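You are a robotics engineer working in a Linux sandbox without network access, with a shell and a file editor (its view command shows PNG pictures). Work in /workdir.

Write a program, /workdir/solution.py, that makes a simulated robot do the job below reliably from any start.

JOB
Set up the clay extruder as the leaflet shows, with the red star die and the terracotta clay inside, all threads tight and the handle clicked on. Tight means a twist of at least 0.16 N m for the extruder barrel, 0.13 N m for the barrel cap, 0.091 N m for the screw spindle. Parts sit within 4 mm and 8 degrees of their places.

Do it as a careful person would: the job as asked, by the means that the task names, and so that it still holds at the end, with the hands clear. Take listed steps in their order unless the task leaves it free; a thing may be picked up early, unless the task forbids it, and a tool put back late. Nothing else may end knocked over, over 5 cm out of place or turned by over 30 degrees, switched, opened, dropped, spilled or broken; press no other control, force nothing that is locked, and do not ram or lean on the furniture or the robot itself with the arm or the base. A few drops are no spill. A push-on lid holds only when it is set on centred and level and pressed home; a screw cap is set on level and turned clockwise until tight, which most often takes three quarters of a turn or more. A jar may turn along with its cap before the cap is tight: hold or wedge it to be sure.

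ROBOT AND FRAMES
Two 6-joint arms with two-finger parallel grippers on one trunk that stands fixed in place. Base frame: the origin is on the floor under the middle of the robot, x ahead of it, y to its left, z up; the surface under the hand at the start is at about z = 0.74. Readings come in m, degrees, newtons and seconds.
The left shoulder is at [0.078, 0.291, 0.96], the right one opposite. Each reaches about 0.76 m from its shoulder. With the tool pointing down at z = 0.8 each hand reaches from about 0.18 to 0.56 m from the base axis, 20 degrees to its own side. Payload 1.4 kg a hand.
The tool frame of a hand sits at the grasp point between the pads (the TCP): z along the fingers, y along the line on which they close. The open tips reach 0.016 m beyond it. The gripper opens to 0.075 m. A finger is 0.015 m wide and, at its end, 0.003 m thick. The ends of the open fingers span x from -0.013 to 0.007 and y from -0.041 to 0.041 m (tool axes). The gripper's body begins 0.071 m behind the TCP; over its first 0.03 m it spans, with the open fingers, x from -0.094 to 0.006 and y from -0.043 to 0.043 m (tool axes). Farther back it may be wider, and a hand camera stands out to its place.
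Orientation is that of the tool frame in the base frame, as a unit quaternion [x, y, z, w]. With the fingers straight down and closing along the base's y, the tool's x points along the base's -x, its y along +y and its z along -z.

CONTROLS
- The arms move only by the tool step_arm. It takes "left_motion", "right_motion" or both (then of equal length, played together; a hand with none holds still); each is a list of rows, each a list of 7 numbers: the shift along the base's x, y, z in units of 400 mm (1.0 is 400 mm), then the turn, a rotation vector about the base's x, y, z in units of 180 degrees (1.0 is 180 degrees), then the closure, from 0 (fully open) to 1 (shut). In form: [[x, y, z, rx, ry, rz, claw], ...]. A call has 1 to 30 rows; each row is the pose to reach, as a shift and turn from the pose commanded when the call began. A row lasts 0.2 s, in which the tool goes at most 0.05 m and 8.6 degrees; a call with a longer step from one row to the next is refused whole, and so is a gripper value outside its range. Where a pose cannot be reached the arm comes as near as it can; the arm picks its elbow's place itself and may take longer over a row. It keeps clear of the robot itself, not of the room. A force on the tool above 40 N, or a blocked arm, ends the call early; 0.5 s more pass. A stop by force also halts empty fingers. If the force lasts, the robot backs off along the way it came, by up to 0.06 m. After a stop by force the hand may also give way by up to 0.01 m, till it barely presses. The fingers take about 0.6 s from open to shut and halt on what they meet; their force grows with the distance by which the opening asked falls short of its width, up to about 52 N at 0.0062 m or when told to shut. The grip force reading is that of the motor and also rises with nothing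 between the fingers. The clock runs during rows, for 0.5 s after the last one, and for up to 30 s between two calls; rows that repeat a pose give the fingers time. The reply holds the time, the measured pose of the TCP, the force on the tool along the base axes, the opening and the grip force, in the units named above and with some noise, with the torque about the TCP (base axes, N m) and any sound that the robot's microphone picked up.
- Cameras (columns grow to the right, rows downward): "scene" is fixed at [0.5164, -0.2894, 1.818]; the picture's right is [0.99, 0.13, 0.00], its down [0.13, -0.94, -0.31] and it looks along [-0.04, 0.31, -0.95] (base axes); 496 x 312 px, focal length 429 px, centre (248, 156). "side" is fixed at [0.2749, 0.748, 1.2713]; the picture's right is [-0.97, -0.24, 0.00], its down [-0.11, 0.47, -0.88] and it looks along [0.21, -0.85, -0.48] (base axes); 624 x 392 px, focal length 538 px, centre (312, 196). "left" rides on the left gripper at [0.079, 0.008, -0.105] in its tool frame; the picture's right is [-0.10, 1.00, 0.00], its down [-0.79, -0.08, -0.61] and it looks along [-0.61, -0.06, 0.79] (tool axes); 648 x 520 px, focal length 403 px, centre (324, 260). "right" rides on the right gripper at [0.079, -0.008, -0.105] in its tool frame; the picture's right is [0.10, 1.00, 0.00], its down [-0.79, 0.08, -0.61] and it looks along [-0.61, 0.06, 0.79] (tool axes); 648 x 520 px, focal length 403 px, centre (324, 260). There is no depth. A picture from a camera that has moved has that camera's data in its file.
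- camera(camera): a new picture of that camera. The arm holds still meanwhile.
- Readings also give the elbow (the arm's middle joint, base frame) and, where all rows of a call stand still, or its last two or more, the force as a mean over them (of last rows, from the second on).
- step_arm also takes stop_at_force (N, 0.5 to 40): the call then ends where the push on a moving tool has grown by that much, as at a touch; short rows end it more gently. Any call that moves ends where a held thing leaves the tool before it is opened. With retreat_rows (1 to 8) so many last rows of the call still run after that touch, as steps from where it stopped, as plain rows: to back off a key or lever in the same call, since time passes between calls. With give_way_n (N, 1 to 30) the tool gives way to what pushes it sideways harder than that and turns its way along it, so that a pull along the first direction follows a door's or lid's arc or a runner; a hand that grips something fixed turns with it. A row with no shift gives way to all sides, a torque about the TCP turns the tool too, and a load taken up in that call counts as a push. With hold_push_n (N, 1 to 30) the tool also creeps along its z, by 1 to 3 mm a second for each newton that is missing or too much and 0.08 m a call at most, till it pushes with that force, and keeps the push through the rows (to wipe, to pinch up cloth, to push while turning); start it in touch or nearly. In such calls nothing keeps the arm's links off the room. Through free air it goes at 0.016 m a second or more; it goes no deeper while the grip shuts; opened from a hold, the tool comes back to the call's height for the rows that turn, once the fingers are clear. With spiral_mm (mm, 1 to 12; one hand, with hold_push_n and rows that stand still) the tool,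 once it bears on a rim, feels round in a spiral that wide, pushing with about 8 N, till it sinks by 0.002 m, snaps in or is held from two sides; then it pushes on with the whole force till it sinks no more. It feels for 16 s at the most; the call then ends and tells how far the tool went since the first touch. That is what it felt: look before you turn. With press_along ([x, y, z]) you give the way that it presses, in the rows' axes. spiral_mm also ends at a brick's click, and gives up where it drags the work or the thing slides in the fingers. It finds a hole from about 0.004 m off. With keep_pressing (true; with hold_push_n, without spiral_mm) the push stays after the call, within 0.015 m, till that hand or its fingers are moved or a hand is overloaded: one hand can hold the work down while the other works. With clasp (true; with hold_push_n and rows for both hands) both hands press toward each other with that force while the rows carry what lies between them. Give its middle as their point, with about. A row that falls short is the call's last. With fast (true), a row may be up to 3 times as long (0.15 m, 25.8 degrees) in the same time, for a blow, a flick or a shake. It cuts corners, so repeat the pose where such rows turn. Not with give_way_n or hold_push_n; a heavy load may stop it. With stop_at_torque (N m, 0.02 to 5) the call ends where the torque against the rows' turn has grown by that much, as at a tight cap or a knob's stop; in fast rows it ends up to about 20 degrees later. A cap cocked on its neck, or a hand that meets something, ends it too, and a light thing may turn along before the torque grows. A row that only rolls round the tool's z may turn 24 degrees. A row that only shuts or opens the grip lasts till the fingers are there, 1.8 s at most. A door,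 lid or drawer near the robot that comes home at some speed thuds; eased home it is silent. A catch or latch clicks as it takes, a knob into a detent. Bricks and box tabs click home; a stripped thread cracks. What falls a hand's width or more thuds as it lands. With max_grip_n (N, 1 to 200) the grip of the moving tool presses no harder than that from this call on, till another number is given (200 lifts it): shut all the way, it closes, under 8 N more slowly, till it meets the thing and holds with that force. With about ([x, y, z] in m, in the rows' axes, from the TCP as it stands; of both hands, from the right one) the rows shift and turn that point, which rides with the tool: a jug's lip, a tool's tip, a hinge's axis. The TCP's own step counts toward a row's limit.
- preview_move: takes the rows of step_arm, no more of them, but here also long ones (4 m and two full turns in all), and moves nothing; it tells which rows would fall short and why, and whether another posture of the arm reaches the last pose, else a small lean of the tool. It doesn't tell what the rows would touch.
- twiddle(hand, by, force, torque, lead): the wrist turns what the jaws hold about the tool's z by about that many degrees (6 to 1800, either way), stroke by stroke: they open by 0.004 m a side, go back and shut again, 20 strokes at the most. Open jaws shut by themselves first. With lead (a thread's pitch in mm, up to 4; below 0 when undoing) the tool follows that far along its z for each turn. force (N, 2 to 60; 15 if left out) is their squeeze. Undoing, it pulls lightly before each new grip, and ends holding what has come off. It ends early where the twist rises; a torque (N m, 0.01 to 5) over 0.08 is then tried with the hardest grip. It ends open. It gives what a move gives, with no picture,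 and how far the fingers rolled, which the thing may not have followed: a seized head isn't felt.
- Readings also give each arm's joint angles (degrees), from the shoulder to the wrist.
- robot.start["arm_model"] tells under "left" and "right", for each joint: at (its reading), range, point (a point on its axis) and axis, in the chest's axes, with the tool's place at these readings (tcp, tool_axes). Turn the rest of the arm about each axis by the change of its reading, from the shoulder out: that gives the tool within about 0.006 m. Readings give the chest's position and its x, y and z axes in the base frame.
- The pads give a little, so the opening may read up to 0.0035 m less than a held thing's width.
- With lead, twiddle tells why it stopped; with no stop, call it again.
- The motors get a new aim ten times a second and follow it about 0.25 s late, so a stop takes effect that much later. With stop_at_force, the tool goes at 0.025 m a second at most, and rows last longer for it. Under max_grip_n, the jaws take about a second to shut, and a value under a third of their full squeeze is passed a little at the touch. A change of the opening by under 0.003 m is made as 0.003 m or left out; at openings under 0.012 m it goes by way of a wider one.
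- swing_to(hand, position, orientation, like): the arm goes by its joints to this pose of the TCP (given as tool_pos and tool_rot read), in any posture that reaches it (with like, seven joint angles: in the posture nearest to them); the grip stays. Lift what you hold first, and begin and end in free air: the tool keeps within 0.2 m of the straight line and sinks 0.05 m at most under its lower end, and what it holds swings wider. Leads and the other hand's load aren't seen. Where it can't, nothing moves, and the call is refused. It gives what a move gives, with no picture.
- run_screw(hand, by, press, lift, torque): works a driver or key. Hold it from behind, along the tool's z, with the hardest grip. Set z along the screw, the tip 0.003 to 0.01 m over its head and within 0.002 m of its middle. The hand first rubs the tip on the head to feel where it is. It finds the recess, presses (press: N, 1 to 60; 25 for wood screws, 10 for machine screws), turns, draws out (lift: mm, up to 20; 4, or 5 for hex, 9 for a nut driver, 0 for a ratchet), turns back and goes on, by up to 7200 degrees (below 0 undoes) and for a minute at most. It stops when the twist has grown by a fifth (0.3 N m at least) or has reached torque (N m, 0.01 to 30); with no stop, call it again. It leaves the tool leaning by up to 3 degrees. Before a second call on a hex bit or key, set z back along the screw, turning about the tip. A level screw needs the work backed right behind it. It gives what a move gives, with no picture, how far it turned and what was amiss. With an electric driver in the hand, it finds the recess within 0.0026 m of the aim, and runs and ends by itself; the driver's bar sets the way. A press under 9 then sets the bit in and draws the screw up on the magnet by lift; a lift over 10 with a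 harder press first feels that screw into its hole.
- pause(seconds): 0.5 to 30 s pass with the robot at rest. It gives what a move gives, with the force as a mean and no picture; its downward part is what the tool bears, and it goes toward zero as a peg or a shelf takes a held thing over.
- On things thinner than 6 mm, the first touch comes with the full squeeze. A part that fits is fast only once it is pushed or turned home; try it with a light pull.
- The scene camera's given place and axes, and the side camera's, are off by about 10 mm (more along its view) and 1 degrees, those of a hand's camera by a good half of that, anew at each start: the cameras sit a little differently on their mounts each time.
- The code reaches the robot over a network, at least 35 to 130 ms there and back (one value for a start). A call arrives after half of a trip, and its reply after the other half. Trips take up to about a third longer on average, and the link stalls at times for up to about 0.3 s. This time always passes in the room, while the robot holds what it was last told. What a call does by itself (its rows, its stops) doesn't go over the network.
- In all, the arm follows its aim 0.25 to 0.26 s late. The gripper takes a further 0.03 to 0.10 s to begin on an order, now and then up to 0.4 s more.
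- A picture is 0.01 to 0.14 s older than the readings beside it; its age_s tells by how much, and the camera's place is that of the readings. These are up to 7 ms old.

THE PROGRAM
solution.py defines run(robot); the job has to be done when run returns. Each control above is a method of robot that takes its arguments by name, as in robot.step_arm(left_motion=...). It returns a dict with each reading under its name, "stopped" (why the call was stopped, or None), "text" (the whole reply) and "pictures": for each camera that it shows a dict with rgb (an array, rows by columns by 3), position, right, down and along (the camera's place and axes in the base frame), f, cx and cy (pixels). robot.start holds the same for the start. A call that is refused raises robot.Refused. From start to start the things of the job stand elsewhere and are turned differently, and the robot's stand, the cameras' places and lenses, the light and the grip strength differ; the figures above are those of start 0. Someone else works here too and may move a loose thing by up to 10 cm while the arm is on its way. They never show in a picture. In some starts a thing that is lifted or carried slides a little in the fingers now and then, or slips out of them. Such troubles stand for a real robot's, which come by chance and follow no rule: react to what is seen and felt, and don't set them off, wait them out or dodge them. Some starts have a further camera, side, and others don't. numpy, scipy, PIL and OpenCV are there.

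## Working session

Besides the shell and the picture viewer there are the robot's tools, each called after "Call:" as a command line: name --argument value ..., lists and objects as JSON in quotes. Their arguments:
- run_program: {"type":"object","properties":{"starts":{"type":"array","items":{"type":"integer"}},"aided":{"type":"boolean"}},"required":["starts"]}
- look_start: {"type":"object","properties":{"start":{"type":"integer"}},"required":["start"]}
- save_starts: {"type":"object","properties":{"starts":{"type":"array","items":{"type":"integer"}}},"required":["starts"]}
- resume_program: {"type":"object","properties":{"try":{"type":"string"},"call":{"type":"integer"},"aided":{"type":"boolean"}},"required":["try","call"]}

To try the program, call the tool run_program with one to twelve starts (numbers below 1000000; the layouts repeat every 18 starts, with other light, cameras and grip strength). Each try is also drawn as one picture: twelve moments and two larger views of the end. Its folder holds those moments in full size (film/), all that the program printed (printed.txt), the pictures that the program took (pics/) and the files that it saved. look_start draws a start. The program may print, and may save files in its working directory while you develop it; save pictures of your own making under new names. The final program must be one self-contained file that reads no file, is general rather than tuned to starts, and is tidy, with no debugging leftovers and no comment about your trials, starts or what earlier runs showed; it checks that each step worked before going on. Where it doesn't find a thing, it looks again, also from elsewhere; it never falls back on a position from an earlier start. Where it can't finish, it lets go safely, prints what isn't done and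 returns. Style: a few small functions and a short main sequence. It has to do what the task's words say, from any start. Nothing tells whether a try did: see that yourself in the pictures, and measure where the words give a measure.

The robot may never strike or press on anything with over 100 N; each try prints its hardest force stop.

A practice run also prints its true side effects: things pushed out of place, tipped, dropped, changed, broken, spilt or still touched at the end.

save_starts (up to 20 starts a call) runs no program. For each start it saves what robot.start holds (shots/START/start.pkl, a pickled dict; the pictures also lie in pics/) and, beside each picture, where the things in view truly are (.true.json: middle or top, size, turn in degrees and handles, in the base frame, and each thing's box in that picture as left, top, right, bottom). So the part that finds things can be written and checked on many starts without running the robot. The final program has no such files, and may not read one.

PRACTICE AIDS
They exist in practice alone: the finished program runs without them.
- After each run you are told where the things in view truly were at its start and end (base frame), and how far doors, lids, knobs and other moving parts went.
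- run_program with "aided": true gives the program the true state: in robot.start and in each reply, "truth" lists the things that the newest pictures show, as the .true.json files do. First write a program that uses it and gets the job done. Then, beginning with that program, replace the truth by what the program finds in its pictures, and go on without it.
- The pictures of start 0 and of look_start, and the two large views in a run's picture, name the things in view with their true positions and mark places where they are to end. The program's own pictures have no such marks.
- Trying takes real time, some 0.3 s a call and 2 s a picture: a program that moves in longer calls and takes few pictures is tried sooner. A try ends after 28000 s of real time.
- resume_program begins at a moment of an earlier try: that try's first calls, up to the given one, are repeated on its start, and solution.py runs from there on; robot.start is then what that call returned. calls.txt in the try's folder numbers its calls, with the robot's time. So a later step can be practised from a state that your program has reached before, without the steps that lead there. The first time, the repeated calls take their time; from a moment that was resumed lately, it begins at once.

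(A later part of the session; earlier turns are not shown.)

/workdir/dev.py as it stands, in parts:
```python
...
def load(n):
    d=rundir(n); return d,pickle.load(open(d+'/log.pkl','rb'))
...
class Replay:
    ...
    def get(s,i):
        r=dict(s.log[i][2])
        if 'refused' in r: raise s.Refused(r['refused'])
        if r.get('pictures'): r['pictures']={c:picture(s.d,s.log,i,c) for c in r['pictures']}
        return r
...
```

```bash
cd /workdir; cat src/i_finding.py src/j_handling.py; cat e5.py m8.py src/x_dev.py
```

```text
# ---------------------------------------------------------------- finding things on the table

CELL = 4.0
SPOTS = np.stack(np.meshgrid(np.arange(216, 860, CELL), np.arange(-420, 600, CELL), indexing="ij"), -1)
KIT_SPREAD = 480.0   # the parts are sought this far round the stand


def overlook(arm, sides):
    """Pictures of the near and the far part of the table from above these places along y."""
    views = []
    for y, k in itertools.product(sides, range(-1, 3)):
        pose = frame(270 + 35 * k, y, 980 + 35 * k) @ pointing(arm.bearing((300, y)) / 2, 14 * k - 3)
        arm.play([arm.joints_for(pose)], gap=OPEN)
        views.append(arm.look())
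    return views


def overhead(view, image, height):
    """The image laid onto the level plane at that height over the table; 0 outside the picture."""
    pixels = view.pixels(np.dstack([SPOTS, np.full(SPOTS.shape[:2], TABLE + height)]))
    return sample(image, pixels) * view.shows(pixels)


def likely_spots(views, tint, known, radius, height):
    """The places on the table where the views show most of that tint in a patch of about that radius."""
    seen, like, covered = np.sum([[overhead(view, image * mask, height) for image in (1, view.likeness(tint), view.off_green)]
                                  for view in views for mask in [view.clear_of(known, 5)]], 0)
    brush = cv2.getStructuringElement(cv2.MORPH_ELLIPSE, (int(3 * radius / CELL) | 1,) * 2)
    broad = cv2.morphologyEx(covered / (seen + 0.2), cv2.MORPH_OPEN, brush)
    patch = cv2.GaussianBlur(np.maximum(like / (seen + 0.2) - broad, 0), (0, 0), 0.6 * radius / CELL)
    peaks = (patch == cv2.dilate(patch, brush)) & (patch > 0.04)
    for body in known[:1]:
        peaks &= norm(SPOTS - body.middle[:2], axis=2) < KIT_SPREAD
    return SPOTS[peaks][np.argsort(-patch[peaks])[:5]]


def find_stand(views):
    """The pose of the stand, as well as uncalibrated views tell it."""
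    stand, fits = Body(STAND, tint=CREAM), []
    for spot in likely_spots(views, CREAM, [], 60, 25):
        stand.pose = frame(*spot, TABLE)
        for view in best_views(views, stand, 2):
            merit = view.shift_onto(stand, [frame(*spot, TABLE, rz=yaw) for yaw in range(-60, 61, 6)], 40)
            fits.append((merit, stand.pose))
    LOG('stand', [(round(m, 2), p[:2, 3].round(), round(heading(p))) for m, p in sorted(fits, key=lambda f: -f[0])[:4]])
    merit, pose = max(fits, key=lambda fit: fit[0], default=(0, None))
    if merit < 0.45:
        raise Setback("the stand is not to be seen")
    return pose


def confirm(view, part, poses, reach, search=View.shift_onto):
    """Fits the part, which lies on the table near one of these poses, to the view; gives how well, up to 1."""
    search(view, part, poses, reach)
    share = track([(view, part)], nudging((frame(*part.middle), part)), [4, 4, 1.6, 0, 0, 6], reaches=(5, 3.5, 2.5, 1.5, 1))[0]
    merit = view.slide(part, [part.pose], 4)[0]
    LOG('confirm', getattr(part, 'name', 'tower'), round(float(merit), 2), round(share, 2), part.middle.round())
    return (merit + share) / 2


def find_part(views, part, known):
    """The pose of a loose part on the table, or None. What one view suggests is put to the test in the others."""
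    guesses, fits = [], []
    for spot in likely_spots(views, part.tint, known, max(part.radius, part.height / 4), part.rests[0][2, 3] - TABLE + 8):
        part.pose = frame(*spot) @ part.rests[0]
        guesses += [(confirm(view, part, part.lyings(spot, 12), 14 + part.height / 3), part.pose)
                    for view in best_views(views, part, 3)]
    for _, guess in sorted(guesses, key=lambda guess: -guess[0])[:5]:
        part.pose = guess
        merits = [confirm(view, part, [guess], 12) for view in best_views(views, part, 3)]
        fits.append((sum(merits) / (len(merits) + 0.3), guess))
    merit, pose = max(fits, key=lambda fit: fit[0], default=(0, None))
    LOG('find', part.name, [(round(float(m), 2), *apply(p, (0, 0, part.height / 2))[:2].round().astype(int).tolist(), round(float(p[2, 2]), 1)) for m, p in sorted(fits, key=lambda f: -f[0])])
    return pose if merit > 0.4 else None


def find_clutter(views, known):
    """Points that fill whatever else stands on the table; what is broad is taken to be tall."""
    masks = [view.clear_of(known, 8) for view in views]
    greens = [cv2.erode(np.float32(cv2.medianBlur(view.off_green, 5) < 0.6), np.ones((7, 7))) for view in views]
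    filled, layers = True, []
    for height in (10, 18, 26, 34, 42):
        seen = sum(overhead(view, mask, height) for view, mask in zip(views, masks))
        through = sum(overhead(view, green, height) for view, green in zip(views, greens))
        filled = filled & (cv2.medianBlur(np.uint8((seen > 1.5) & (through < 0.5)), 3) > 0)
        layers.append((height, filled))
    broad = cv2.morphologyEx(np.uint8(filled), cv2.MORPH_OPEN, np.ones((17, 17))) > 0
    layers += [(2, layers[0][1])] + [(height, broad) for height in range(60, 300, 25)]
    return np.vstack([np.insert(SPOTS[layer], 2, TABLE + height, 1) for height, layer in layers])


def learn_arm(cell, arm, views):
    """Calibrates the arm on the stand. The left arm comes first and fixes the stand's place."""
    if not any(map(fit_mount, [View(cell.robot.start["pictures"][arm.side], arm), *views])):
        raise Setback(f"the {arm.side} camera does not show the fingers")
    for view in views:
        view.locate()
    first = arm is cell.left
    stand = Body(STAND, find_stand(views) if first else cell.tower.pose, CREAM)
    calibrate(arm, stand, views, [40, 40, 8] if first else [0.01] * 3)
    cell.tower.pose = stand.pose
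    for view in views:
        view.locate()


def survey(cell, aside):
    """Finds the stand, the loose parts and the clutter, looking from that far aside of the usual places."""
    views, tower = [], cell.tower
    for arm, sides in ((cell.left, (430, 130)), (cell.right, (-130,))):
        own = overlook(arm, np.add(sides, aside))
        if not arm.calibrated:
            learn_arm(cell, arm, own)
        arm.play([arm.home])
        views += own
    found = find_stand(views)
    if norm(change(tower.pose, found)) > 15:
        tower.pose = found
        for view in best_views(views, tower, 1):
            confirm(view, tower, [found], 12)
    known = [tower]
    for view in views:
        view.screens.append(tower)
    for part in sorted(cell.parts, key=lambda part: -len(part.points)):
        part.pose = cell.on_axis(part.seat, part.yaw) if part.state == "built" else find_part(views, part, known)
        known += [part] * (part.pose is not None)
    cell.clutter = find_clutter(views, known)
    SAVE(cell, f'survey{REC.n}')


# ---------------------------------------------------------------- taking and laying down

def park(cell, arm):
    if norm(arm.joints - arm.home) > 8:
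        travel(arm, arm.tool_at(arm.home), cell.room(arm))


def find_in_hand(part, view):
    """Fits the held part to the picture, wherever between the fingers it has slid; False if that fails."""
    arm = part.holder
    if arm.gap < part.width - 6:
        raise Setback(f"the {part.name} is not in the hand")
    pivot, expected, grain, slid = arm.pose @ frame(*part.pinch), arm.pose @ part.held, view.grain(3), []
    shifts = np.mgrid[-24:25:2, :1, -24:25:2].reshape(3, -1).T @ pivot[:3, :3].T
    for turn in range(-42, 43, 7):
        part.pose = pivot @ frame(ry=turn) @ inv(pivot) @ expected
        merit = view.with_grain(grain, part, shifts) - norm(shifts, axis=1) / 150 - abs(turn) / 300
        slid.append((merit.max(), frame(*shifts[merit.argmax()]) @ part.pose))
    guesses = [expected @ frame(z=slide) for slide in (0, -6, 6)]
    guesses += [pose for _, pose in sorted(slid, key=lambda guess: -guess[0])[:4]]
    seen = best_fit(view, part, guesses, pivot, [2.5, 0.7, 2.5, 1, 5, 1]) > 0.4
    part.pose = part.pose if seen else expected
    part.held = inv(arm.pose) @ part.pose
    return seen


def find_below(arm, part):
    """Looks at the part on the table from close by, going by its colour and by its edges."""
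    view, poses = arm.look(), part.turnings(part.grounded(part.pose), 7)
    fits = [(confirm(view, part, poses, 28, search), part.pose) for search in (View.shift_onto, View.lay_onto)]
    merit, part.pose = max(fits, key=lambda fit: fit[0])
    if merit < 0.42:
        raise Setback(f"the {part.name} is not where it was")
    TLOG(None, part)


def close_view(cell, target, *sides):
    """A near picture of the target, taken as nearly as can be from one of these directions."""
    arm = cell.left if target[1] > 0 else cell.right
    park(cell, cell.other(arm))
    room, options = cell.room(arm), []
    for yaw, pitch, distance in itertools.product(range(-75, 76, 15), range(-15, 46, 15), (200, 260, 330)):
        pose = arm.eye_on(target, arm.bearing(target) + yaw, pitch, distance)
        way = (apply(pose, arm.mount[:3, 3]) - target) / distance
        sight = np.array([[*target + step * way, 0] for step in range(70, distance, 15)])
        options.append((max(np.dot(sides, way)) - distance / 1000 + room.clearance(sight, 25) / 50, pose))
    for _, pose in sorted(options, key=lambda option: -option[0]):
        balls = whole_arm(arm, pose)
        if arm.slack(pose) > 5 and room.clearance(balls) > 30 and min(balls[:, 2] - balls[:, 3]) > TABLE + 40:
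            travel(arm, pose, room, gap=OPEN)
            view = arm.look()
            view.screens.append(cell.tower)
            return view
    raise Setback("no camera gets near the fallen part")


def right_way_up(cell, cap):
    """The cap's pose with its ends told apart: the lower end has a wide bore, darker than the rim round it."""
    pose = cap.pose
    view = close_view(cell, cap.middle, pose[:3, 2], -pose[:3, 2])
    confirm(view, cap, [pose], 12)
    top = apply(inv(cap.pose), view.pose[:3, 3])[2] > 0
    face = [[apply(frame(rz=yaw), (radius, 0, cap.height * top)) for yaw in range(0, 360, 10)] for radius in (10, 14, 16.8)]
    light = sample(view.colours[2], view.pixels(face, cap.pose))
    LOG('  bore', np.diff(np.percentile(light, [15, 85])).round(2), light.std().round(2), top, (cap.pose[:3, 2] @ view.pose[:3, 2]).round(2))
    return cap.flipped(pose) if top == (np.ptp(np.percentile(light, [15, 85])) > 0.25) else pose


def examine(cell, part):
    """Looks closely at a part that may have fallen, to tell how it lies."""
    before = part.pose
    views = [close_view(cell, part.middle, frame(rz=yaw)[:3, :3] @ (-0.6, 0, 0.8)) for yaw in (-70, 0, 70)]
    others = [other for other in cell.parts if other.pose is not None and other is not part]
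    found = find_part(views, part, [cell.tower, *others])
    part.pose = before if found is None else found
    if part.name == "cap":
        part.pose = right_way_up(cell, part)
    LOG('EXAMINED', found is not None, part.pose[:3, 2].round(2))
    TLOG(None, part)


def pick(cell, arm, part, grasp):
    """Takes the part and lifts it; False if it lies too far from where the grasp was planned."""
    LOG('PICK', part.name, arm.side, round(grasp.mark, 2), grasp.pitch, grasp.hold, round(grasp.gap), 't', arm.reply['t'])
    park(cell, cell.other(arm))
    planned, hand = part.pose, part.grasp(grasp.pitch, grasp.hold)
    travel(arm, raised(grasp.pose @ hand, RISE), cell.room(arm), gap=grasp.gap)
    find_below(arm, part)
    goal = part.pose @ inv(planned) @ grasp.pose @ hand
    LOG('  pregrasp', change(planned, part.pose).round(1))
    if norm(change(grasp.pose @ hand, goal)) > 12 or arm.slack(goal) < 0:
        return False
    arm.move(raised(goal, 14))
    arm.settle(raised(goal, 12), part.pinch, 2.5, tries=2)
    arm.move(goal)
    arm.settle(goal, part.pinch, 1.5, tries=4)
    LOG('  miss', change(goal, arm.pose).round(1))
    arm.grip(0, part.force)
    LOG('  gap', round(arm.gap, 1))
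    if abs(arm.gap - grasp.hold.width + 1.5) > 4:
        raise Setback(f"the fingers missed the {part.name}")
    part.state, part.holder, part.width, part.origin = "loose", arm, grasp.hold.width, goal
    part.held = frame(*(inv(arm.pose) @ goal)[:3, 3] * [1, 0, 1]) @ inv(hand)
    arm.move(raised(goal, RISE))
    find_in_hand(part, arm.look())
    TLOG(cell, part)
    return True


def let_go(arm, part):
    """Opens the fingers and draws them back."""
    arm.grip(part.opening)
    part.holder = None
    arm.back_off(35, 20)


def lay_down(cell, part, pose):
    arm = part.holder
    park(cell, cell.other(arm))
    travel(arm, raised(pose @ inv(part.held), RISE), cell.room(arm, part), part)
    find_in_hand(part, arm.look())
    goal = pose @ inv(part.held)
    arm.move(raised(goal, 10))
    arm.move(raised(goal, -1), free=False, pace=6)
    arm.play([arm.joints], free=False, push=1.5)
    LOG('  laid', change(goal, arm.pose).round(1), arm.reply[arm.side + '_force'])
    arm.grip(part.width + 17)
    part.pose, part.holder, part.state = pose, None, "loose"
    arm.move(raised(arm.pose, RISE))


def stage(cell, part, least=0.0):
    """Lays the part where the left hand can take it well; False if no way to do so has more than the least mark."""
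    mark, arm, take, pose = staging(cell, part, cell.room(without=part), building_grips(cell, part))
    if mark > least and pick(cell, arm, part, take):
        lay_down(cell, part, pose)
    return mark > least


def make_room(cell, part):
    """Takes away the nearest loose part that may be hemming this one in; False if there is none."""
    loose = [other for other in cell.parts if other.state == "loose" and other.pose is not None and other is not part]
    loose.sort(key=lambda other: norm(other.middle - part.middle))
    return any(stage(cell, other) for other in loose if norm(other.middle - part.middle) < 100)


def fetch(cell, part):
    """Gets the part into the left hand, held fit for building, and gives the pitch; may lay it elsewhere first."""
    for moves in range(7):
        if part.fallen:
            examine(cell, part)
        grasp = building_grasp(cell, part, part.pose, cell.room(without=part), building_grips(cell, part))
        if grasp.mark <= max(0.5 - 0.15 * moves, 0) and stage(cell, part, 1.5 * grasp.mark):
            continue
        if grasp.mark and pick(cell, cell.left, part, grasp):
            return grasp.pitch
        if not (grasp.mark or make_room(cell, part)):
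            break
    raise Setback(f"there is no way to take the {part.name}")


NAMES=dict(die='star die',barrel='extruder barrel',clay='terracotta clay roll',piston='brass piston',cap='barrel cap',spindle='screw spindle',handle='tee handle')
def centre(name): return np.array(TRUTH(name)['centre'])*1000
def true_pose(part):
    t=TRUTH(NAMES[part.name])
    tilt={'barrel':frame(ry=95),'spindle':frame(ry=-90)}.get(part.name,np.eye(4)) if t['tilt']>45 else np.eye(4)
    return frame(*centre(t['name']))@frame(rz=t['yaw'])@tilt@frame(z=-part.height/2)
def TLOG(cell,part):
    t=TRUTH(NAMES[part.name]); st=TRUTH('extruder stand')
    if not t or not st: return
    d=centre(t['name'])-centre('extruder stand')+(2.5,0,33-part.height/2)
    if norm(d[:2])<30: LOG('   TRUTH',part.name,d.round(1),t['yaw'],t['tilt'],'stand',centre('extruder stand')[:2],st['yaw'])
    else: LOG('   TRUTH',part.name,centre(t['name']),t['yaw'],t['tilt'],'model',part.middle.round(1))
def REL(cell,part):
    p=cell.left.pose@part.held; return np.r_[change(cell.tower.pose,p)[:3],p[:2,2]*57.3,heading(cell.left.pose)].round(1)
def SLOG(cell,part,tag,g,z):
    L=cell.left; r=L.reply; h=heading(L.pose); t=TRUTH(NAMES[part.name]); st=TRUTH('extruder stand')
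    LOG(tag,'t',r['t'],round(h,1),change(cell.on_axis(z,h)@g,L.pose)[:3].round(1),'gap',round(L.gap,1),'F',r['left_force'],'Mz',r['left_moment'][2],'STOP'*bool(r['stopped']),*(('z',round(t['centre'][2]*1000-740-part.height/2,1),t['yaw'],t['tilt'],'stand',centre('extruder stand')[:2],st['yaw']) if t and st else ()))
def SAVE(cell,tag):
    S=dict(arms=[{k:v for k,v in a.__dict__.items() if k not in('robot',)} for a in (cell.left,cell.right)],parts=[(p.pose,p.held,p.state,p.origin,p.holder and p.holder.side) for p in cell.parts],more=[(p.width,p.pitch,p.yaw,p.level) for p in cell.parts],tower=cell.tower.pose,clutter=cell.clutter,truth=REC.truth,n=REC.n)
    if type(REC.r).__name__!='Replay': pickle.dump(S,open(f'ck_{tag}.pkl','wb'))
    LOG('CHECKPOINT',tag,REC.n,'t',max(a.reply['t'] for a in (cell.left,cell.right)))
def restore(robot,f):
    S=pickle.load(open(f,'rb')) if isinstance(f,str) else f; cell=Cell.__new__(Cell); cell.robot=robot; arms=[]
    for d in S['arms']:
        a=Arm.__new__(Arm); a.green=np.float32([.3,.2,4.4]); a.__dict__.update(d); a.robot=robot; arms.append(a)
    cell.left,cell.right=arms; cell.tower=Body(STAND,S['tower']); cell.parts=kit(); cell.top=65.9; cell.clutter=S.get('clutter',np.zeros((0,3)))
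    for p,(p.width,p.pitch,p.yaw,*z) in zip(cell.parts,S.get('more',())): p.level=z[0] if z else p.level
    for p,(p.pose,p.held,p.state,p.origin,side) in zip(cell.parts,S['parts']):
        p.holder=side and getattr(cell,side)
        if p.state=='built': cell.add(p)
    REC.truth=dict(S['truth'],**REC.truth)
    return cell
main=job
# dev harness
import pickle, traceback, time
np.set_printoptions(precision=2, suppress=True, linewidth=200)
LINES = []
def LOG(*a):
    LINES.append(f"[{REC.n if REC else 0}] " + ' '.join(str(x) for x in a))
    if LOUD: print(LINES[-1])
REC = None; LOUD = False
class Rec:
    def __init__(s, robot):
        s.r = robot; s.start = robot.start; s.Refused = robot.Refused; s.log = [('start', {}, s.strip(robot.start))]; s.n = 0
        s.truth = {t['name']: t for t in robot.start.get('truth') or []}
    def strip(s, r):
        r = dict(r)
        if r.get('pictures'): r['pictures'] = {k: dict({a: b for a, b in p.items() if a != 'rgb'}, **({'png': p['png'] if 'png' in p else cv2.imencode('.png', p['rgb'])[1]} if RESUME else {})) for k, p in r['pictures'].items()}
        return r
    def __getattr__(s, name):
        def call(**k):
            s.n += 1
            t0 = time.time()
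            try: r = getattr(s.r, name)(**k); r['real'] = (t0, time.time())
            except s.Refused as e:
                s.log.append((name, k, dict(refused=str(e)))); raise
            s.log.append((name, k, s.strip(r))); s.truth.update({t['name']: t for t in r.get('truth') or []}); return r
        return call
RESUME = None
class Hybrid:
    """replays an earlier try's replies up to a call, then goes on live"""
    def __init__(s, robot, name, until):
        import glob
        s.r, s.until, s.i, s.Refused = robot, until, 0, robot.Refused
        s.d = sorted(glob.glob(f'/workdir/runs/{name}*'))[-1]; s.log = pickle.load(open(s.d + '/log.pkl', 'rb')); s.start = s.get(0)
    def get(s, i):
        r = dict(s.log[i][2])
        if 'refused' in r: raise s.Refused(r['refused'])
        if r.get('pictures'): r['pictures'] = {c: dict(p, rgb=cv2.imdecode(p['png'], 1)) if 'png' in p else old_picture(s.d, s.log, i, c) for c, p in r['pictures'].items()}
        return r
    def __getattr__(s, name):
        def call(**k):
            s.i += 1
            if s.i > s.until: return getattr(s.r, name)(**k)
            assert s.log[s.i][0] == name, f'diverged at {s.i}'
            return s.get(s.i)
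        return call
def old_picture(d, log, i, cam):
    import glob, os
    num = lambda f: int(os.path.basename(f).split('_')[0])
    f = f'{d}/pics/000_{cam}.png' if i == 0 else sorted((f for f in glob.glob(d + '/pics/*.png') if num(f) > 0), key=num)[sum(1 for l in log[1:i] if l[2].get('pictures'))]
    return dict(log[i][2]['pictures'][cam], rgb=cv2.imread(f)[..., ::-1].copy())
def run(robot):
    global REC
    if RESUME and type(robot).__name__ != 'Replay': robot = Hybrid(robot, *RESUME)
    REC = Rec(robot)
    try: main(REC)
    except Exception: print(traceback.format_exc()[-700:]); LOG(traceback.format_exc())
    finally:
        if type(robot).__name__ != 'Replay':
            pickle.dump(REC.log, open('log.pkl', 'wb')); open('lines.txt', 'w').write('\n'.join(LINES) + '\n')
def TRUTH(name):
    return REC.truth.get(name)
```

```bash
cd /workdir; ls runs | tail -15; grep -n -i "setback\|spindle" runs/034_start167*/lines.txt | cut -c1-200 | head -60
```

```text
033_start162
033_start163
033_start164
034_start165
034_start166
034_start167
034_start168
034_start169
034_start170
034_start171
034_start172
034_start173
034_start174
034_start175
034_start176
143:[62] confirm spindle 0.63 0.74 [335.  89. 753.]
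144:[62] confirm spindle 0.64 0.65 [336.  89. 753.]
145:[62] confirm spindle 0.65 0.72 [337.  89. 753.]
146:[62] confirm spindle 0.09 0.14 [505. 500. 753.]
147:[62] confirm spindle 0.04 0.1 [525. 572. 753.]
148:[62] confirm spindle 0.09 0.05 [507. 508. 753.]
149:[62] confirm spindle 0.14 0.04 [461.  49. 753.]
150:[62] confirm spindle 0.17 0.13 [460.  48. 753.]
151:[62] confirm spindle 0.15 0.1 [457.  52. 753.]
152:[62] confirm spindle 0.18 0.15 [449. -87. 753.]
153:[62] confirm spindle 0.17 0.15 [448. -79. 753.]
154:[62] confirm spindle 0.18 0.2 [445. -80. 753.]
155:[62] confirm spindle 0.16 0.24 [357. 133. 753.]
156:[62] confirm spindle 0.26 0.37 [339. 118. 753.]
157:[62] confirm spindle 0.13 0.23 [425. 164. 753.]
158:[62] confirm spindle 0.63 0.72 [335.  89. 753.]
159:[62] confirm spindle 0.6 0.6 [336.  89. 753.]
160:[62] confirm spindle 0.65 0.74 [338.  89. 753.]
161:[62] confirm spindle 0.63 0.72 [335.  89. 753.]
162:[62] confirm spindle 0.6 0.6 [336.  89. 753.]
163:[62] confirm spindle 0.65 0.74 [337.  89. 753.]
164:[62] confirm spindle 0.63 0.74 [335.  90. 753.]
165:[62] confirm spindle 0.63 0.63 [336.  89. 753.]
166:[62] confirm spindle 0.65 0.76 [337.  89. 753.]
167:[62] confirm spindle 0.28 0.26 [340. 101. 753.]
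168:[62] confirm spindle 0.32 0.35 [341. 118. 753.]
169:[62] confirm spindle 0.29 0.35 [337. 101. 753.]
170:[62] confirm spindle 0.13 0.24 [357. 134. 753.]
171:[62] confirm spindle 0.16 0.24 [358. 133. 753.]
172:[62] confirm spindle 0.16 0.24 [354. 135. 753.]
173:[62] find spindle [(0.61, 336, 89, -0.0), (0.6, 335, 89, 0.0), (0.6, 337, 89, -0.0), (0.28, 339, 118, 0.0), (0.18, 357, 133, -0.0)]
897:[382] PICK spindle left 0.94 60 Hold(x=0, z=59, width=26, twist=0, roll=0) 43 t 754.0
902:[385] confirm spindle 0.59 0.64 [336.  87. 752.]
903:[385] confirm spindle 0.6 0.72 [336.  87. 753.]
904:[385]    TRUTH spindle [337.  98. 753.] 85.0 90 model [336.4  87.4 752.7]
918:[392]   fit spindle [0.51, 0.55, 0.74, 0.48, 0.75, 0.64, 0.6] [-0.6 -2.6 -9.7 -3.3  0.4 -0. ]
919:[392]    TRUTH spindle [337.  97. 792.] -137.0 90 model [335.9  84.3 785. ]
920:[392] CHECKPOINT spindle_held 392 t 776.4
928:[396]    TRUTH spindle [-11.5  -6.  179.5] -146.0 4 stand [463. 300.] -90.0
932:[399]    TRUTH spindle [ -3.5  -1.  168.5] -146.0 1 stand [463. 300.] -90.0
947:[406]    TRUTH spindle [ -0.5   0.  160.5] -145.0 0 stand [463. 300.] -90.0
951:[409]    TRUTH spindle [ -1.5  -1.  162.5] -145.0 1 stand [463. 300.] -90.0
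962:[414]    TRUTH spindle [ -0.5  -1.  160.5] -146.0 2 stand [463. 300.] -90.0
966:[417]    TRUTH spindle [ -4.5   0.  165.5] -145.0 1 stand [463. 300.] -90.0
979:[423]    TRUTH spindle [ -0.5   0.  160.5] -146.0 0 stand [463. 300.] -90.0
983:[426]    TRUTH spindle [ -1.5  -1.  165.5] -145.0 1 stand [463. 300.] -90.0
996:[432]    TRUTH spindle [ -0.5   0.  160.5] -145.0 0 stand [463. 300.] -90.0
997:[432] SETBACK the spindle does not go in
1003:[436]   fit spindle [0.53, 0.35, 0.19, 0.58, 0.56, 0.31, 0.46] [ 1.6 -0.3 -7.3 -4.4  1.1 -2.6]
1029:[470] SETBACK the stand is not to be seen
1045:[496] SETBACK the stand is not to be seen
1061:[522] SETBACK the stand is not to be seen
1077:[548] SETBACK the stand is not to be seen
1093:[574] SETBACK the stand is not to be seen
1109:[600] SETBACK the stand is not to be seen
1125:[626] SETBACK the stand is not to be seen
```

```bash
cd /workdir; sed -n '895,1030p' runs/034_start167/lines.txt | grep -v " missed " | sed -E 's/np\.float64//g; s/  +/ /g; s/\[ /[/g' | cut -c1-200; ls runs/034_start167
```

```text
[382] TRUTH cap [-0.5 0. 142. ] 75.0 0 stand [463. 300.] -90.0
[382] CHECKPOINT cap 382 t 754.0
[382] PICK spindle left 0.94 60 Hold(x=0, z=59, width=26, twist=0, roll=0) 43 t 754.0
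[382] travel right 1 -5.0 [37, 37]
[383] travel left 2 -2.1 [31, 26]
[385] confirm spindle 0.59 0.64 [336. 87. 752.]
[385] confirm spindle 0.6 0.72 [336. 87. 753.]
[385] TRUTH spindle [337. 98. 753.] 85.0 90 model [336.4 87.4 752.7]
[385] pregrasp [0.5 -1.7 -0.4 -0. 0. -0.2]
[386] settle [1.31 -1.57 -0.62 -0.16 -0.12 0.01] 2.15
[387] settle [-1.12 1.51 -0.73 0.19 0.11 0.01] 2.03
[388] settle [1.46 -2.32 0.1 -0.12 -0.09 0.02] 2.75
[389] settle [0.43 -0.35 -0.25 0.05 -0.01 0.01] 0.61
[389] miss [-0.4 0.4 0.4 -0.1 0. -0. ]
[390] gap 26.0
[392] fit spindle [0.51, 0.55, 0.74, 0.48, 0.75, 0.64, 0.6] [-0.6 -2.6 -9.7 -3.3 0.4 -0. ]
[392] TRUTH spindle [337. 97. 792.] -137.0 90 model [335.9 84.3 785. ]
[392] CHECKPOINT spindle_held 392 t 776.4
[392] travel left 2 -3.0 [27, 21]
[393] post 21 [381. 28. 1077.]
[393] travel right 1 -5.0 [37, 37]
[396] fit tower [2.9, 3.13, 2.62, 3.09, 3.04] [2.9 2.5 -1.3]
[396] both [0.76 0.7 0.83 0.91] part [-12. -5.3 183. 5. 1.9] tower [466.7 296. 739.3]
[396] TRUTH spindle [-11.5 -6. 179.5] -146.0 4 stand [463. 300.] -90.0
[399] fit tower [3.14, 3.14, 3.08, 2.76, 2.58] [-0.2 -1.6 -0. ]
[399] both [0.81 0.74 0.76 0.86] part [-1.8 1.4 171.8 0.6 -0.1] tower [466.5 294.4 739.3]
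[399] TRUTH spindle [-3.5 -1. 168.5] -146.0 1 stand [463. 300.] -90.0
[399] settle [2.8 -1.64 -0.53 -0.19 -0.76 0.08] 3.38
[400] settle [-0.95 -0.26 -0.2 0.08 -0.38 -0.02] 1.08
[401] settle [2.39 -0.67 0.53 0.16 -0.77 -0.12] 2.66
[402] settle [0.09 -0.1 0.09 0.25 -0.46 -0.1 ] 0.56
[402] settled [0.7 -0.1 169.7 0. 0.7 34.3]
[403] sunk [2.2 2.6 163.2 0.6 0.3 34.9] [-2.9, 1.0, 2.4]
[404] landed [2.8 1.7 163.4 -0.3 -0.2 33.8] [5.8, -0.1, 3.9]
[406] fit tower [3.08, 2.94, 2.94, 2.94, 2.69] [0.8 -1. -0.3]
[406] both [0.75 0.68 0.78 0.88] part [0.6 1. 163.7 0.6 0.6] tower [467.3 293.4 739. ]
[406] TRUTH spindle [-0.5 0. 160.5] -145.0 0 stand [463. 300.] -90.0
[409] fit tower [3.07, 3.07, 2.9, 3.08, 3.13] [1.2 3.1 -0. ]
[409] both [0.77 0.7 0.8 0.93] part [-1.6 -1.8 167.1 0.4 0.3] tower [468.5 296.5 739. ]
[409] TRUTH spindle [-1.5 -1. 162.5] -145.0 1 stand [463. 300.] -90.0
[409] settle [1.98 1.66 0.88 0.01 -0.63 -0.04] 2.8
[410] settle [0.71 0.06 0.46 -0.1 -0.38 -0.15] 0.95
[410] settled [-0.1 -0.2 168.5 -0.1 0. 34.5]
[411] sunk [0.1 -0.1 163.6 0.5 -0.1 34.6] [-7.7, 2.8, 2.2]
[412] landed [0.2 0.9 163.9 -0.2 -0.3 33.8] [2.8, -4.5, 5.0]
[414] fit tower [3.21, 3.17, 3.12, 2.61, 3.14] [-1.3 -0.6 -0.1]
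[414] both [0.8 0.73 0.8 0.91] part [0.6 1. 163.9 0. -0. ] tower [467.2 295.9 738.9]
[414] TRUTH spindle [-0.5 -1. 160.5] -146.0 2 stand [463. 300.] -90.0
[417] fit tower [3.04, 3.04, 3.12, 3.06, 2.83] [1.2 1. 0.1]
[417] both [0.81 0.57 0.83 0.94] part [-4. 0.8 170. 0.7 -0.4] tower [468.4 296.9 739. ]
[417] TRUTH spindle [-4.5 0. 165.5] -145.0 1 stand [463. 300.] -90.0
[417] settle [4.81 -1.02 0.01 -0.31 -0.77 -0.08] 4.99
[418] settle [2.51 -0.8 0.35 -0.27 -0.62 -0.08] 2.74
[419] settle [-0.14 0.01 -0.15 -0.21 -0.25 -0.06] 0.39
[419] settled [1. -0.2 170.5 -0.4 -0.2 34.2]
[420] sunk [0.4 0. 163.2 0.5 -0.3 34.5] [-6.7, 2.1, 2.5]
[421] landed [0.8 1.6 163.9 -0.1 -0.1 33.6] [5.2, -4.0, 4.0]
[423] fit tower [3.1, 3.1, 3.17, 2.91, 2.67] [1.6 -0.1 -0.6]
[423] both [0.69 0.77 0.82 0.92] part [0.9 1.7 165. -0.3 0.4] tower [470. 296.8 738.4]
[423] TRUTH spindle [-0.5 0. 160.5] -146.0 0 stand [463. 300.] -90.0
[426] fit tower [3.0, 3.0, 2.78, 2.99, 2.97] [-2. -1.2 0.9]
[426] both [0.81 0.65 0.69 0.89] part [-0.5 0.2 169.9 0.3 0.3] tower [468. 295.6 739.3]
[426] TRUTH spindle [-1.5 -1. 165.5] -145.0 1 stand [463. 300.] -90.0
[426] settle [1.27 -0.46 0.03 0. -0.6 -0.04] 1.48
[427] settle [1.19 -0.46 -0. 0. -0.6 -0.04] 1.4
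[428] settle [-0.26 -0.13 -0.33 0.07 -0.39 -0.03] 0.59
[428] settled [1.2 -0.1 171.1 -0.1 0.4 34.1]
[429] sunk [1. 1. 163.4 0.8 0.2 34.5] [-7.2, 3.1, 3.0]
[430] landed [1.8 1.2 163.9 -0.5 -0.3 33.9] [6.0, -0.2, 3.0]
[432] fit tower [2.98, 2.98, 2.78, 2.98, 2.47] [1.9 -0.6 -0.8]
[432] both [0.7 0.65 0.82 0.85] part [0.7 1.5 165.1 -0.2 0.4] tower [469.9 294.9 738.5]
[432] TRUTH spindle [-0.5 0. 160.5] -145.0 0 stand [463. 300.] -90.0
[432] SETBACK the spindle does not go in
[433] travel right 1 -5.0 [37, 37]
[434] travel left 2 -3.0 [1, 37]
[436] fit spindle [0.53, 0.35, 0.19, 0.58, 0.56, 0.31, 0.46] [1.6 -0.3 -7.3 -4.4 1.1 -2.6]
[439] laid [20.2 -18.5 -6.4 -3.7 -1.6 -6.6] [4.5, -5.1, 1.4]
[443] travel left 1 -5.0 [37, 37]
[470] stand [(np.float32(0.22), array([739., -360.]), 0), (np.float32(0.15), array([406., 210.]), -12), (np.float32(0.14), array([813., 92.]), 60), (np.float32(0.11), array([432., 244.]), 42)]
[470] SETBACK the stand is not to be seen
calls.txt
ck_barrel.pkl
ck_barrel_held.pkl
ck_cap.pkl
ck_cap_held.pkl
ck_clay.pkl
ck_clay_held.pkl
ck_die.pkl
ck_die_held.pkl
ck_piston.pkl
ck_piston_held.pkl
ck_spindle_held.pkl
ck_survey62.pkl
film
film.png
lines.txt
log.pkl
pics
printed.txt
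solution.py
```

```bash
cd /workdir; cat src/c_view.py src/d_cal.py
```

```text
# ---------------------------------------------------------------- pictures and outline fitting

class View:
    """A picture, its camera's pose, and its colours as measured against the table's green."""

    def __init__(self, picture, arm):
        self.focus, self.centre = picture["f"], np.array([picture["cx"], picture["cy"]]) - 0.5
        self.arm, self.joints = arm, angles(arm.sign, camera_pose(picture) @ inv(arm.drawn_mount))
        self.own_fingers = Fingers(None, arm.gap)
        self.screens = [self.own_fingers]
        self.locate()
        rgb = cv2.GaussianBlur(picture["rgb"].astype(np.float32), (0, 0), 0.7)
        self.rgb = picture["rgb"]
        self.size = np.array(rgb.shape[1::-1])
        red, green, blue = np.log(rgb + 12).transpose(2, 0, 1)
        cool, warm, light = green - red, green - blue, (red + green + blue) / 3
        table = (cool > 0.12) & (cool < 0.45) & (warm > 0.05) & (warm < 0.45)
        if table.mean() > 0.15:
            arm.green = np.float32([np.median(c[table]) for c in (cool, warm, light)])
        self.colours = [c - green for c, green in zip((cool, warm, light), arm.green)]
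        self.off_green = np.clip(np.hypot(*self.colours[:2]) / 0.2, 0, 1)
        self.shades = rgb @ np.float32([[1 / 3, -2, 0], [1 / 3, 2, 2], [1 / 3, 0, -2]])

    def locate(self):
        """Places a hand camera by its arm's present calibration."""
        self.own_fingers.pose = self.arm.tool_at(self.joints)
        self.pose = self.own_fingers.pose @ self.arm.mount

    def pixels(self, points, pose=np.eye(4)):
        seen = apply(inv(self.pose) @ pose, points)
        return seen[..., :2] / np.maximum(seen[..., 2:], 1) * self.focus + self.centre

    def shows(self, pixels, border=4):
        return ((pixels > border) & (pixels < self.size - 1 - border)).all(-1)

    def likeness(self, tint):
        """How well each pixel suits a tint: the ranges of coolness, warmth and lightness."""
        if tint is None:
            return self.off_green
        beyond = sum(np.maximum(np.maximum(low - c, c - high), 0) for c, (low, high) in zip(self.colours, tint))
        return self.off_green * np.clip(1 - beyond / 0.15, 0, 1)

    def clear_of(self, bodies, margin):
        """1 at the pixels that lie that many pixels or more from these bodies and from the gripper, else 0."""
        mask = np.ones(self.size[::-1], np.float32)
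        mask[int(0.85 * self.size[1]):] = 0
        for body in [self.own_fingers, *bodies]:
            for solid in body.solids:
                hull = cv2.convexHull(self.pixels(solid.corners, body.pose).clip(-5000, 5000).astype(np.int32))
                cv2.polylines(cv2.fillConvexPoly(mask, hull, 0), [hull], True, 0, 2 * margin)
        return mask

    def outline(self, body, spacing=3.0):
        """The points of the body that lie on its visible outline, and their normals in the picture."""
        marks = body.contour(self, spacing)
        marks = marks[self.shows(self.pixels(marks[:, :3], body.pose))]
        for screen in self.screens:
            if screen is not body:
                eye = apply(inv(screen.pose), self.pose[:3, 3])
                for solid in screen.solids:
                    marks = marks[~solid.hides(eye, apply(inv(screen.pose) @ body.pose, marks[:, :3]), 1.2)]
        return marks[:, :3], marks[:, 3:]

    def thinned_outline(self, body, spacing=3.0):
        """The outline with its long straight stretches thinned out, lest they outweigh the ends."""
        points, normals = self.outline(body, spacing)
        alike = (normals @ normals.T > 0.99).sum(1)
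        kept = np.diff(np.floor(np.cumsum(np.minimum(8 / alike, 1))), prepend=0) > 0
        return points[kept], normals[kept]

    def edges(self, body, reach):
        """For points of the outline the nearest edge across it: (points, normals, pixels, weights)."""
        points, normals = self.thinned_outline(body)
        pixels = self.pixels(points, body.pose)
        if not len(points):
            return points, normals, pixels, np.zeros(0)
        steps = np.arange(-2 * reach - 1, 2 * reach + 1.01, 0.5)
        across = pixels[:, None] + steps[:, None] * normals[:, None]
        along = (normals[:, ::-1] * [1, -1])[:, None]
        profile = sum(sample(self.shades, across + k * along) for k in (-1, 0, 1)) / 3
        slope = norm(profile[:, 2:] - profile[:, :-2], axis=2) / (profile[..., 0].mean(1, keepdims=True) + 50)
        peaks = (slope[:, 1:-1] >= slope[:, :-2]) & (slope[:, 1:-1] > slope[:, 2:])
        inside, outside = (sample(self.off_green, across[:, 2:-2] + k * normals[:, None]) for k in (-2, 3))
        merit = np.minimum(slope[:, 1:-1], 0.08) * peaks * np.exp(-0.5 * (steps[2:-2] / reach) ** 2)
        merit *= 0.15 + np.maximum(inside - outside, 0)
        best = merit.argmax(1)
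        before, top, after = (slope[np.arange(len(best)), best + k] for k in range(3))
        offsets = steps[best + 2] + 0.25 * (before - after) / np.minimum(before - 2 * top + after, -1e-6) * merit.any(1)
        return points, normals, pixels + offsets[:, None] * normals, np.clip((top - 0.015) / 0.05, 0, 1) * merit.any(1)

    def misses(self, body, edges):
        points, normals, pixels, _ = edges
        return ((self.pixels(points, body.pose) - pixels) * normals).sum(1)

    def slide(self, body, poses, reach):
        """Of these poses and the picture shifts, takes what lays the body best on its colour: (merit, shift)."""
        band = max(3, 5 * self.focus / norm(poses[0][:3, 3] - self.pose[:3, 3])) if body.tint else 3
        inner = cv2.GaussianBlur(self.likeness(body.tint), (0, 0), band / 2.2)
        outer = (inner + cv2.GaussianBlur(self.off_green, (0, 0), band / 2.2)) / 2
        shifts = np.mgrid[-reach:reach:band / 1.5, -reach:reach:band / 1.5].reshape(2, -1).T
        best = (0.0, np.zeros(2), poses[0])
        for body.pose in poses:
            points, normals = self.outline(body, 1.6 * band)
            eye = apply(inv(body.pose), self.pose[:3, 3])
            rim = ~np.any([solid.hides(eye, 2 * points - eye, -0.5) for solid in body.solids], 0) | (not body.tint)
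            if rim.sum() > 5:
                pixels, normals = self.pixels(points[rim], body.pose) + shifts[:, None], normals[rim]
                merit = (sample(inner, pixels - band * normals) - sample(outer, pixels + band * normals)).mean(1)
                if merit.max() > best[0]:
                    best = (merit.max(), shifts[merit.argmax()], body.pose)
        body.pose = best[2]
        return best[:2]

    def turn_onto(self, body, reach):
        """Turns the camera so that the body's outline lies on the border of the green; gives the merit."""
        merit, shift = self.slide(body, [body.pose], reach)
        self.pose = self.pose @ frame(0, 0, 0, *np.degrees([shift[1], -shift[0], 0]) / self.focus)
        return merit

    def shift_onto(self, body, poses, reach):
        """Puts the body at the best of these poses, shifted by up to reach mm to where it shows; gives the merit."""
        merit, shift = self.slide(body, poses, reach * self.focus / norm(poses[0][:3, 3] - self.pose[:3, 3]))
        ray = self.pose[:3, :3] @ np.r_[(self.pixels(body.middle) + shift - self.centre) / self.focus, 1]
        way = body.middle - self.pose[:3, 3]
        body.pose = frame(*ray * way[2] / ray[2] - way) @ body.pose
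        return merit

    def grain(self, blur):
        """The direction of the edges round each pixel, as a vector of twice their angle."""
        dx, dy = (cv2.Sobel(self.shades, -1, *order) / (self.shades[..., :1] + 50) for order in ((1, 0), (0, 1)))
        doubled = np.dstack([(dx * dx - dy * dy).sum(2), (2 * dx * dy).sum(2)])
        return cv2.GaussianBlur(doubled / ((dx * dx + dy * dy).sum(2, keepdims=True) + 0.1), (0, 0), blur)

    def with_grain(self, grain, body, shifts):
        """How well the body's outline runs along the grain after each of these shifts."""
        points, normals = self.thinned_outline(body, 6)
        if not len(points):
            return np.zeros(len(shifts))
        pixels = self.pixels(apply(body.pose, points) + shifts[:, None])
        doubled = np.c_[normals[:, 0] ** 2 - normals[:, 1] ** 2, 2 * normals.prod(1)]
        return ((sample(grain, pixels) * doubled).sum(2) * self.shows(pixels)).sum(1) / max(len(points), 15)

    def lay_onto(self, body, poses, reach):
        """Puts the body at the pose, shifted along the table by up to reach mm, whose outline runs best along edges."""
        grain, step = self.grain(4), 4.8 * norm(poses[0][:3, 3] - self.pose[:3, 3]) / self.focus
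        shifts = np.mgrid[-reach:reach:step, -reach:reach:step, :1].reshape(3, -1).T
        fits = []
        for body.pose in poses:
            merit = self.with_grain(grain, body, shifts)
            fits.append((merit.max(), frame(*shifts[merit.argmax()]) @ body.pose))
        body.pose = max(fits, key=lambda fit: fit[0])[1]


def best_views(views, body, count):
    """The nearest and steepest of the views in which nothing hides the body."""
    def worth(view):
        way = body.middle - view.pose[:3, 3]
        return (len(view.outline(body)[0]) / max(len(body.contour(view, 3)), 1)) ** 4 * -way[2] / norm(way) ** 2
    return [view for view in sorted(views, key=worth, reverse=True)[:count] if worth(view) > 3e-4]


def sample(image, pixels):
    return cv2.remap(image, pixels.astype(np.float32), None, cv2.INTER_LINEAR, borderMode=cv2.BORDER_REPLICATE)


def solve(misses, x, spread, scale, rounds=2):
    """Robust least squares for x, which is expected to be 0 give or take spread."""
    for _ in range(rounds):
        now = misses(x)
        slopes = np.array([(misses(x + step * 1e-3) - now) * 1e3 for step in np.diag(spread)])
        weighted = slopes / (1 + (now / scale) ** 2)
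        x = x - spread * np.linalg.solve(weighted @ slopes.T + np.eye(len(x)), weighted @ now + x / spread)
    return x


def track(pairs, arrange, spread, start=None, reaches=(5, 3, 2, 1.5, 1)):
    """Finds the x for which arrange(x) lays each (view, body) on its edges; gives the shares that fit."""
    spread = np.maximum(spread, 1e-4)
    x = np.zeros(len(spread)) if start is None else np.array(start, float)
    for reach in reaches:
        arrange(x)
        edges = [view.edges(body, reach) for view, body in pairs]

        def misses(x):
            arrange(x)
            return np.concatenate([view.misses(body, e) * e[3] for (view, body), e in zip(pairs, edges)])
        x = solve(misses, x, spread, reach / 2)
    arrange(x)
    return [((abs(view.misses(body, e)) < 1) & (e[3] > 0.2)).sum() / max(len(e[3]), 15)
            for (view, body), e in zip(pairs, edges)]


def share_on_edges(view, body):
    """The share of the body's outline that lies on edges as it stands."""
    return track([(view, body)], lambda x: None, [1], reaches=(1.5,))[0]


def nudging(*groups):
    """An arrange function that shifts and turns the things of each (pivot pose, things...) by six numbers of x."""
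    before = {thing: thing.pose for _, *things in groups for thing in things}

    def arrange(x):
        for thing, thing.pose in before.items():
            for (pivot, *things), step in zip(groups, np.reshape(x, (-1, 6))):
                if thing in things:
                    thing.pose = pivot @ frame(*step) @ inv(pivot) @ thing.pose
    return arrange


def best_fit(view, body, guesses, pivot, spread):
    """Tracks the body from the first pose and, unless that fits well, from the others; gives the share that fits."""
    fits = []
    for body.pose in guesses:
        share = track([(view, body)], nudging((pivot, body)), spread, reaches=(8, 5, 3, 2, 1.5, 1))[0]
        fits.append((share - 0.1 * bool(fits) - norm(change(guesses[0], body.pose)) / 150, share, body.pose))
        if share > 0.8:
            break
    _, share, body.pose = max(fits, key=lambda fit: fit[0])
    LOG('  fit', getattr(body, 'name', 'tower'), [round(float(fit[1]), 2) for fit in fits], change(guesses[0], body.pose).round(1))
    return share


# ---------------------------------------------------------------- calibration

STAND = [box((-50, -65, 1.6), (55, 65, 15.7), 0.7), box((-28.1, -32.1, 45.6), (30, 32.1, 51.9)),
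         disc(16.75, 51.9, 65.9, 0.7), box((-18, 26, 15.7), (27, 32, 45.6)), box((-18, -32, 15.7), (27, -26, 45.6))]


def fit_mount(view):
    """Finds how the hand camera sits on its gripper from the outline of the open fingers."""
    arm = view.arm

    def arrange(x):
        arm.mount = arm.drawn_mount @ frame(*x)
        view.locate()
    guesses = []
    for depth in range(-21, 22, 3):
        arrange([0, 0, depth])
        merit, shift = view.slide(view.own_fingers, [view.own_fingers.pose], 54)
        guesses.append((merit, [*(-shift / view.focus * (135 - depth)), depth, 0, 0, 0]))
    return track([(view, view.own_fingers)], arrange, [5, 5, 6, 0.3, 0.3, 0.4], max(guesses)[1])[0] > 0.75


def fit_camera(view, stand, reach):
    """Corrects the view's pose by the outline of the stand; gives the share of the outline that fits."""
    start, results = view.pose, []
    for depth, turn in itertools.product((0, -12, 12), (0, -4, 4)):
        view.pose = stand.pose @ frame(rz=turn) @ inv(stand.pose) @ start @ frame(z=depth)
        results.append((view.turn_onto(stand, reach), view.pose))
    view.pose = max(results, key=lambda result: result[0])[1]
    return track([(view, stand)], nudging((stand.pose, view)), [8, 8, 8, 2, 2, 2], reaches=(6, 4, 3, 2, 1.5, 1, 1))[0]


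def spread_out(candidates, count):
    """That many of the joint postures, as unlike each other as can be, in an order with short ways."""
    chosen = candidates[:1]
    while len(chosen) < min(count, len(candidates)):
        chosen.append(max(candidates, key=lambda q: min(norm(q - other) for other in chosen)))
    order = [chosen.pop(0)]
    while chosen:
        order.append(chosen.pop(int(np.argmin([norm(q - order[-1]) for q in chosen]))))
    return order


def views_round(arm, target):
    """Pictures of the target from several sides."""
    postures = []
    for distance in (300, 240, 380, 450, 520):
        poses = [arm.eye_on(target, arm.bearing(target) + yaw, pitch, distance)
                 for yaw in (0, -25, 25, -50, 50) for pitch in (10, -8, 25, 38)]
        if distance < 400 or len(postures) < 10:
            postures += [arm.joints_for(pose) for pose in poses if pose[2, 3] > TABLE + 135 and arm.slack(pose) > 8]
    for q in spread_out(postures, 9):
        arm.play([q])
        yield arm.look()


def calibrate(arm, stand, views, stand_spread):
    """Fits the arm's zeros, link errors and camera mount, and the stand's place, to pictures of the stand."""
    mount, place, sights = arm.mount, stand.pose, []
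    spread = np.r_[[0.6] * 3, [2.5] * 3, 12, 8, 4, [2] * 15, [0.7] * 3, [0.3] * 3, stand_spread]

    def misses(x):
        arm.zero, arm.errors, arm.mount = x[:6], x[6:24].reshape(6, 3), frame(*x[24:30]) @ mount
        stand.pose = place @ frame(x[30], x[31], rz=x[32])
        return np.ravel([change(stand.pose, arm.tool_at(q) @ arm.mount @ sight) / np.repeat([0.6, 0.14], 3)
                         for q, sight in sights])
    x, error = np.zeros(len(spread)), 0
    for view in itertools.chain(best_views(views, stand, 2), views_round(arm, stand.middle)):
        view.locate()
        share = fit_camera(view, stand, 30 if sights else 80)
        LOG(arm.side, 'stand view', round(share, 2))
        if share > 0.66:
            sights.append((view.joints, inv(view.pose) @ stand.pose))
            x = solve(misses, solve(misses, x, spread, 100, 1), spread, 3, 1)
            error = np.median(abs(misses(x)))
    LOG(arm.side, 'calibrated', len(sights), round(error, 2), arm.zero, stand.pose[:3, 3], round(heading(stand.pose), 1))
    arm.calibrated = len(sights) > 3 and error < 3
    if not arm.calibrated:
        arm.zero, arm.errors = np.zeros(6), np.zeros((6, 3))
        raise Setback(f"the {arm.side} arm could not be calibrated")
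```

```bash
cd /workdir; sed -n '995,1012p' runs/034_start167/lines.txt | sed -E 's/np\.float64//g; s/  +/ /g; s/\[ /[/g' | cut -c1-200; cat t_pic.py; OMP_NUM_THREADS=1 python3 - <<'E'
import pickle, numpy as np
L=pickle.load(open('runs/034_start167/log.pkl','rb'))
for i in range(430,438):
    n,k,r=L[i]
    print(i,n,{a:(len(b) if isinstance(b,list) else b) for a,b in k.items()}, r.get('left_tool_pos'), r.get('left_joint angles'), r.get('left_force'), r.get('stopped'), r.get('left_finger_gap'))
    print('   ', [l for l in r.get('text','').split('\n') if not l.startswith(('left_','right_','chest','t:'))][:4])
E
```

```text
[432] both [0.7 0.65 0.82 0.85] part [0.7 1.5 165.1 -0.2 0.4] tower [469.9 294.9 738.5]
[432] TRUTH spindle [-0.5 0. 160.5] -145.0 0 stand [463. 300.] -90.0
[432] SETBACK the spindle does not go in
[433] left missed [0.06 -1.92 -2.11 -0.04 0.63 -1.17] run [-0. -2.3 -4.9 7.3 -0. -0. ]
[433] travel right 1 -5.0 [37, 37]
[434] right missed [-0.03 0.17 -0.22 0.13 0.14 -0.02] run [-9. -9. 9. 9. 9. 9.]
[434] travel left 2 -3.0 [1, 37]
[435] left missed [-0.57 0.38 0.73 5.75 -3.8 4.51] run [9. 9. -9. 9. -9. -9.]
[436] fit spindle [0.53, 0.35, 0.19, 0.58, 0.56, 0.31, 0.46] [1.6 -0.3 -7.3 -4.4 1.1 -2.6]
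[437] left missed [-0.31 0.23 2.2 6.06 -2.02 6.79] run [-0.2 9. -6.7 8.6 -1.9 8.6]
[438] left missed [-0.37 0.39 0.76 5.25 -1.81 6.48] run [-0.3 1.6 2.1 4.8 -2. 6.8]
[439] left missed [-0.06 0.02 -0.15 0.11 -0.01 0.03] run [0. 0. 0. 0. 0. 0.]
[439] laid [20.2 -18.5 -6.4 -3.7 -1.6 -6.6] [4.5, -5.1, 1.4]
[440] left missed [-0.12 0.13 -0.01 0.38 -0.43 0.41] run [0. 0. 0. 0. 0. 0.]
[441] left missed [-0. 1.07 0.03 0.96 -0.05 0.11] run [0. -5. -0.9 5.9 -0. 0. ]
[442] left missed [-0.02 -0.14 0.2 -0.19 0.02 -0.05] run [0. 0. 0. 0. 0. 0.]
[443] left missed [-0.1 0.02 0.51 0.29 -0.1 0.31] run [1.2 -1.3 -8.8 9. -0.4 1.3]
[443] travel left 1 -5.0 [37, 37]
"""t_pic.py run call... : montage of the pictures at these calls"""
exec(open('dev.py').read())
ims=[]
for a in sys.argv[1:]:
    if not a.isdigit(): d,log=load(a); continue
    p=picture(d,log,int(a)); ims.append(cv2.resize(p["rgb"][::-1,::-1],(486,390),interpolation=cv2.INTER_AREA))
mont(ims,'o.png',3)
430 step_arm {'left_motion': 6} [0.4561, 0.2956, 0.9637] [15.8, -1.0, 0.0, 128.4, 1.4, 135.2, 27.4] [6.0, -0.2, 3.0] None 0.0258
    ["left joints allow a turn about the tool's z of: [150.0, -90.0]"]
431 camera {'camera': 'left'} None None None None None
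    ['taken']
432 camera {'camera': 'right'} None None None None None
    ['taken']
433 step_arm {'left_motion': 6} [0.4492, 0.2959, 0.9668] [15.8, -1.5, 0.0, 125.7, 8.6, 134.5, 28.5] [1.7, 1.3, -10.4] None 0.026
    ["left joints allow a turn about the tool's z of: [150.0, -90.0]"]
434 step_arm {'right_motion': 17} [0.4492, 0.2962, 0.9667] [15.7, -1.5, 0.0, 125.6, 8.7, 134.4, 28.5] [0.8, 1.6, -10.2] None 0.026
    ["right joints allow a turn about the tool's z of: [140.0, -110.0]"]
435 step_arm {'left_motion': 26} [0.3623, 0.0511, 0.8163] [54.2, 56.0, 0.0, 70.9, 70.0, 115.7, -43.4] [2.6, -2.0, -1.6] None 0.0269
    ["left joints allow a turn about the tool's z of: [80.0, -160.0]"]
436 camera {'camera': 'left'} None None None None None
    ['taken']
437 step_arm {'left_motion': 6} [0.3664, 0.0426, 0.7815] [54.3, 65.4, 0.0, 62.2, 72.5, 115.9, -41.7] [7.3, -5.8, -1.9] None 0.0269
    ["left joints allow a turn about the tool's z of: [80.0, -160.0]"]
```

```bash
cd /workdir; OMP_NUM_THREADS=1 python3 t_pic.py 034_start167 405 406 435 436 
```

```text
Traceback (most recent call last):
  File "/workdir/t_pic.py", line 6, in <module>
    p=picture(d,log,int(a)); ims.append(cv2.resize(p["rgb"][::-1,::-1],(486,390),interpolation=cv2.INTER_AREA))
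  File "<string>", line 25, in picture
IndexError: list index out of range
```

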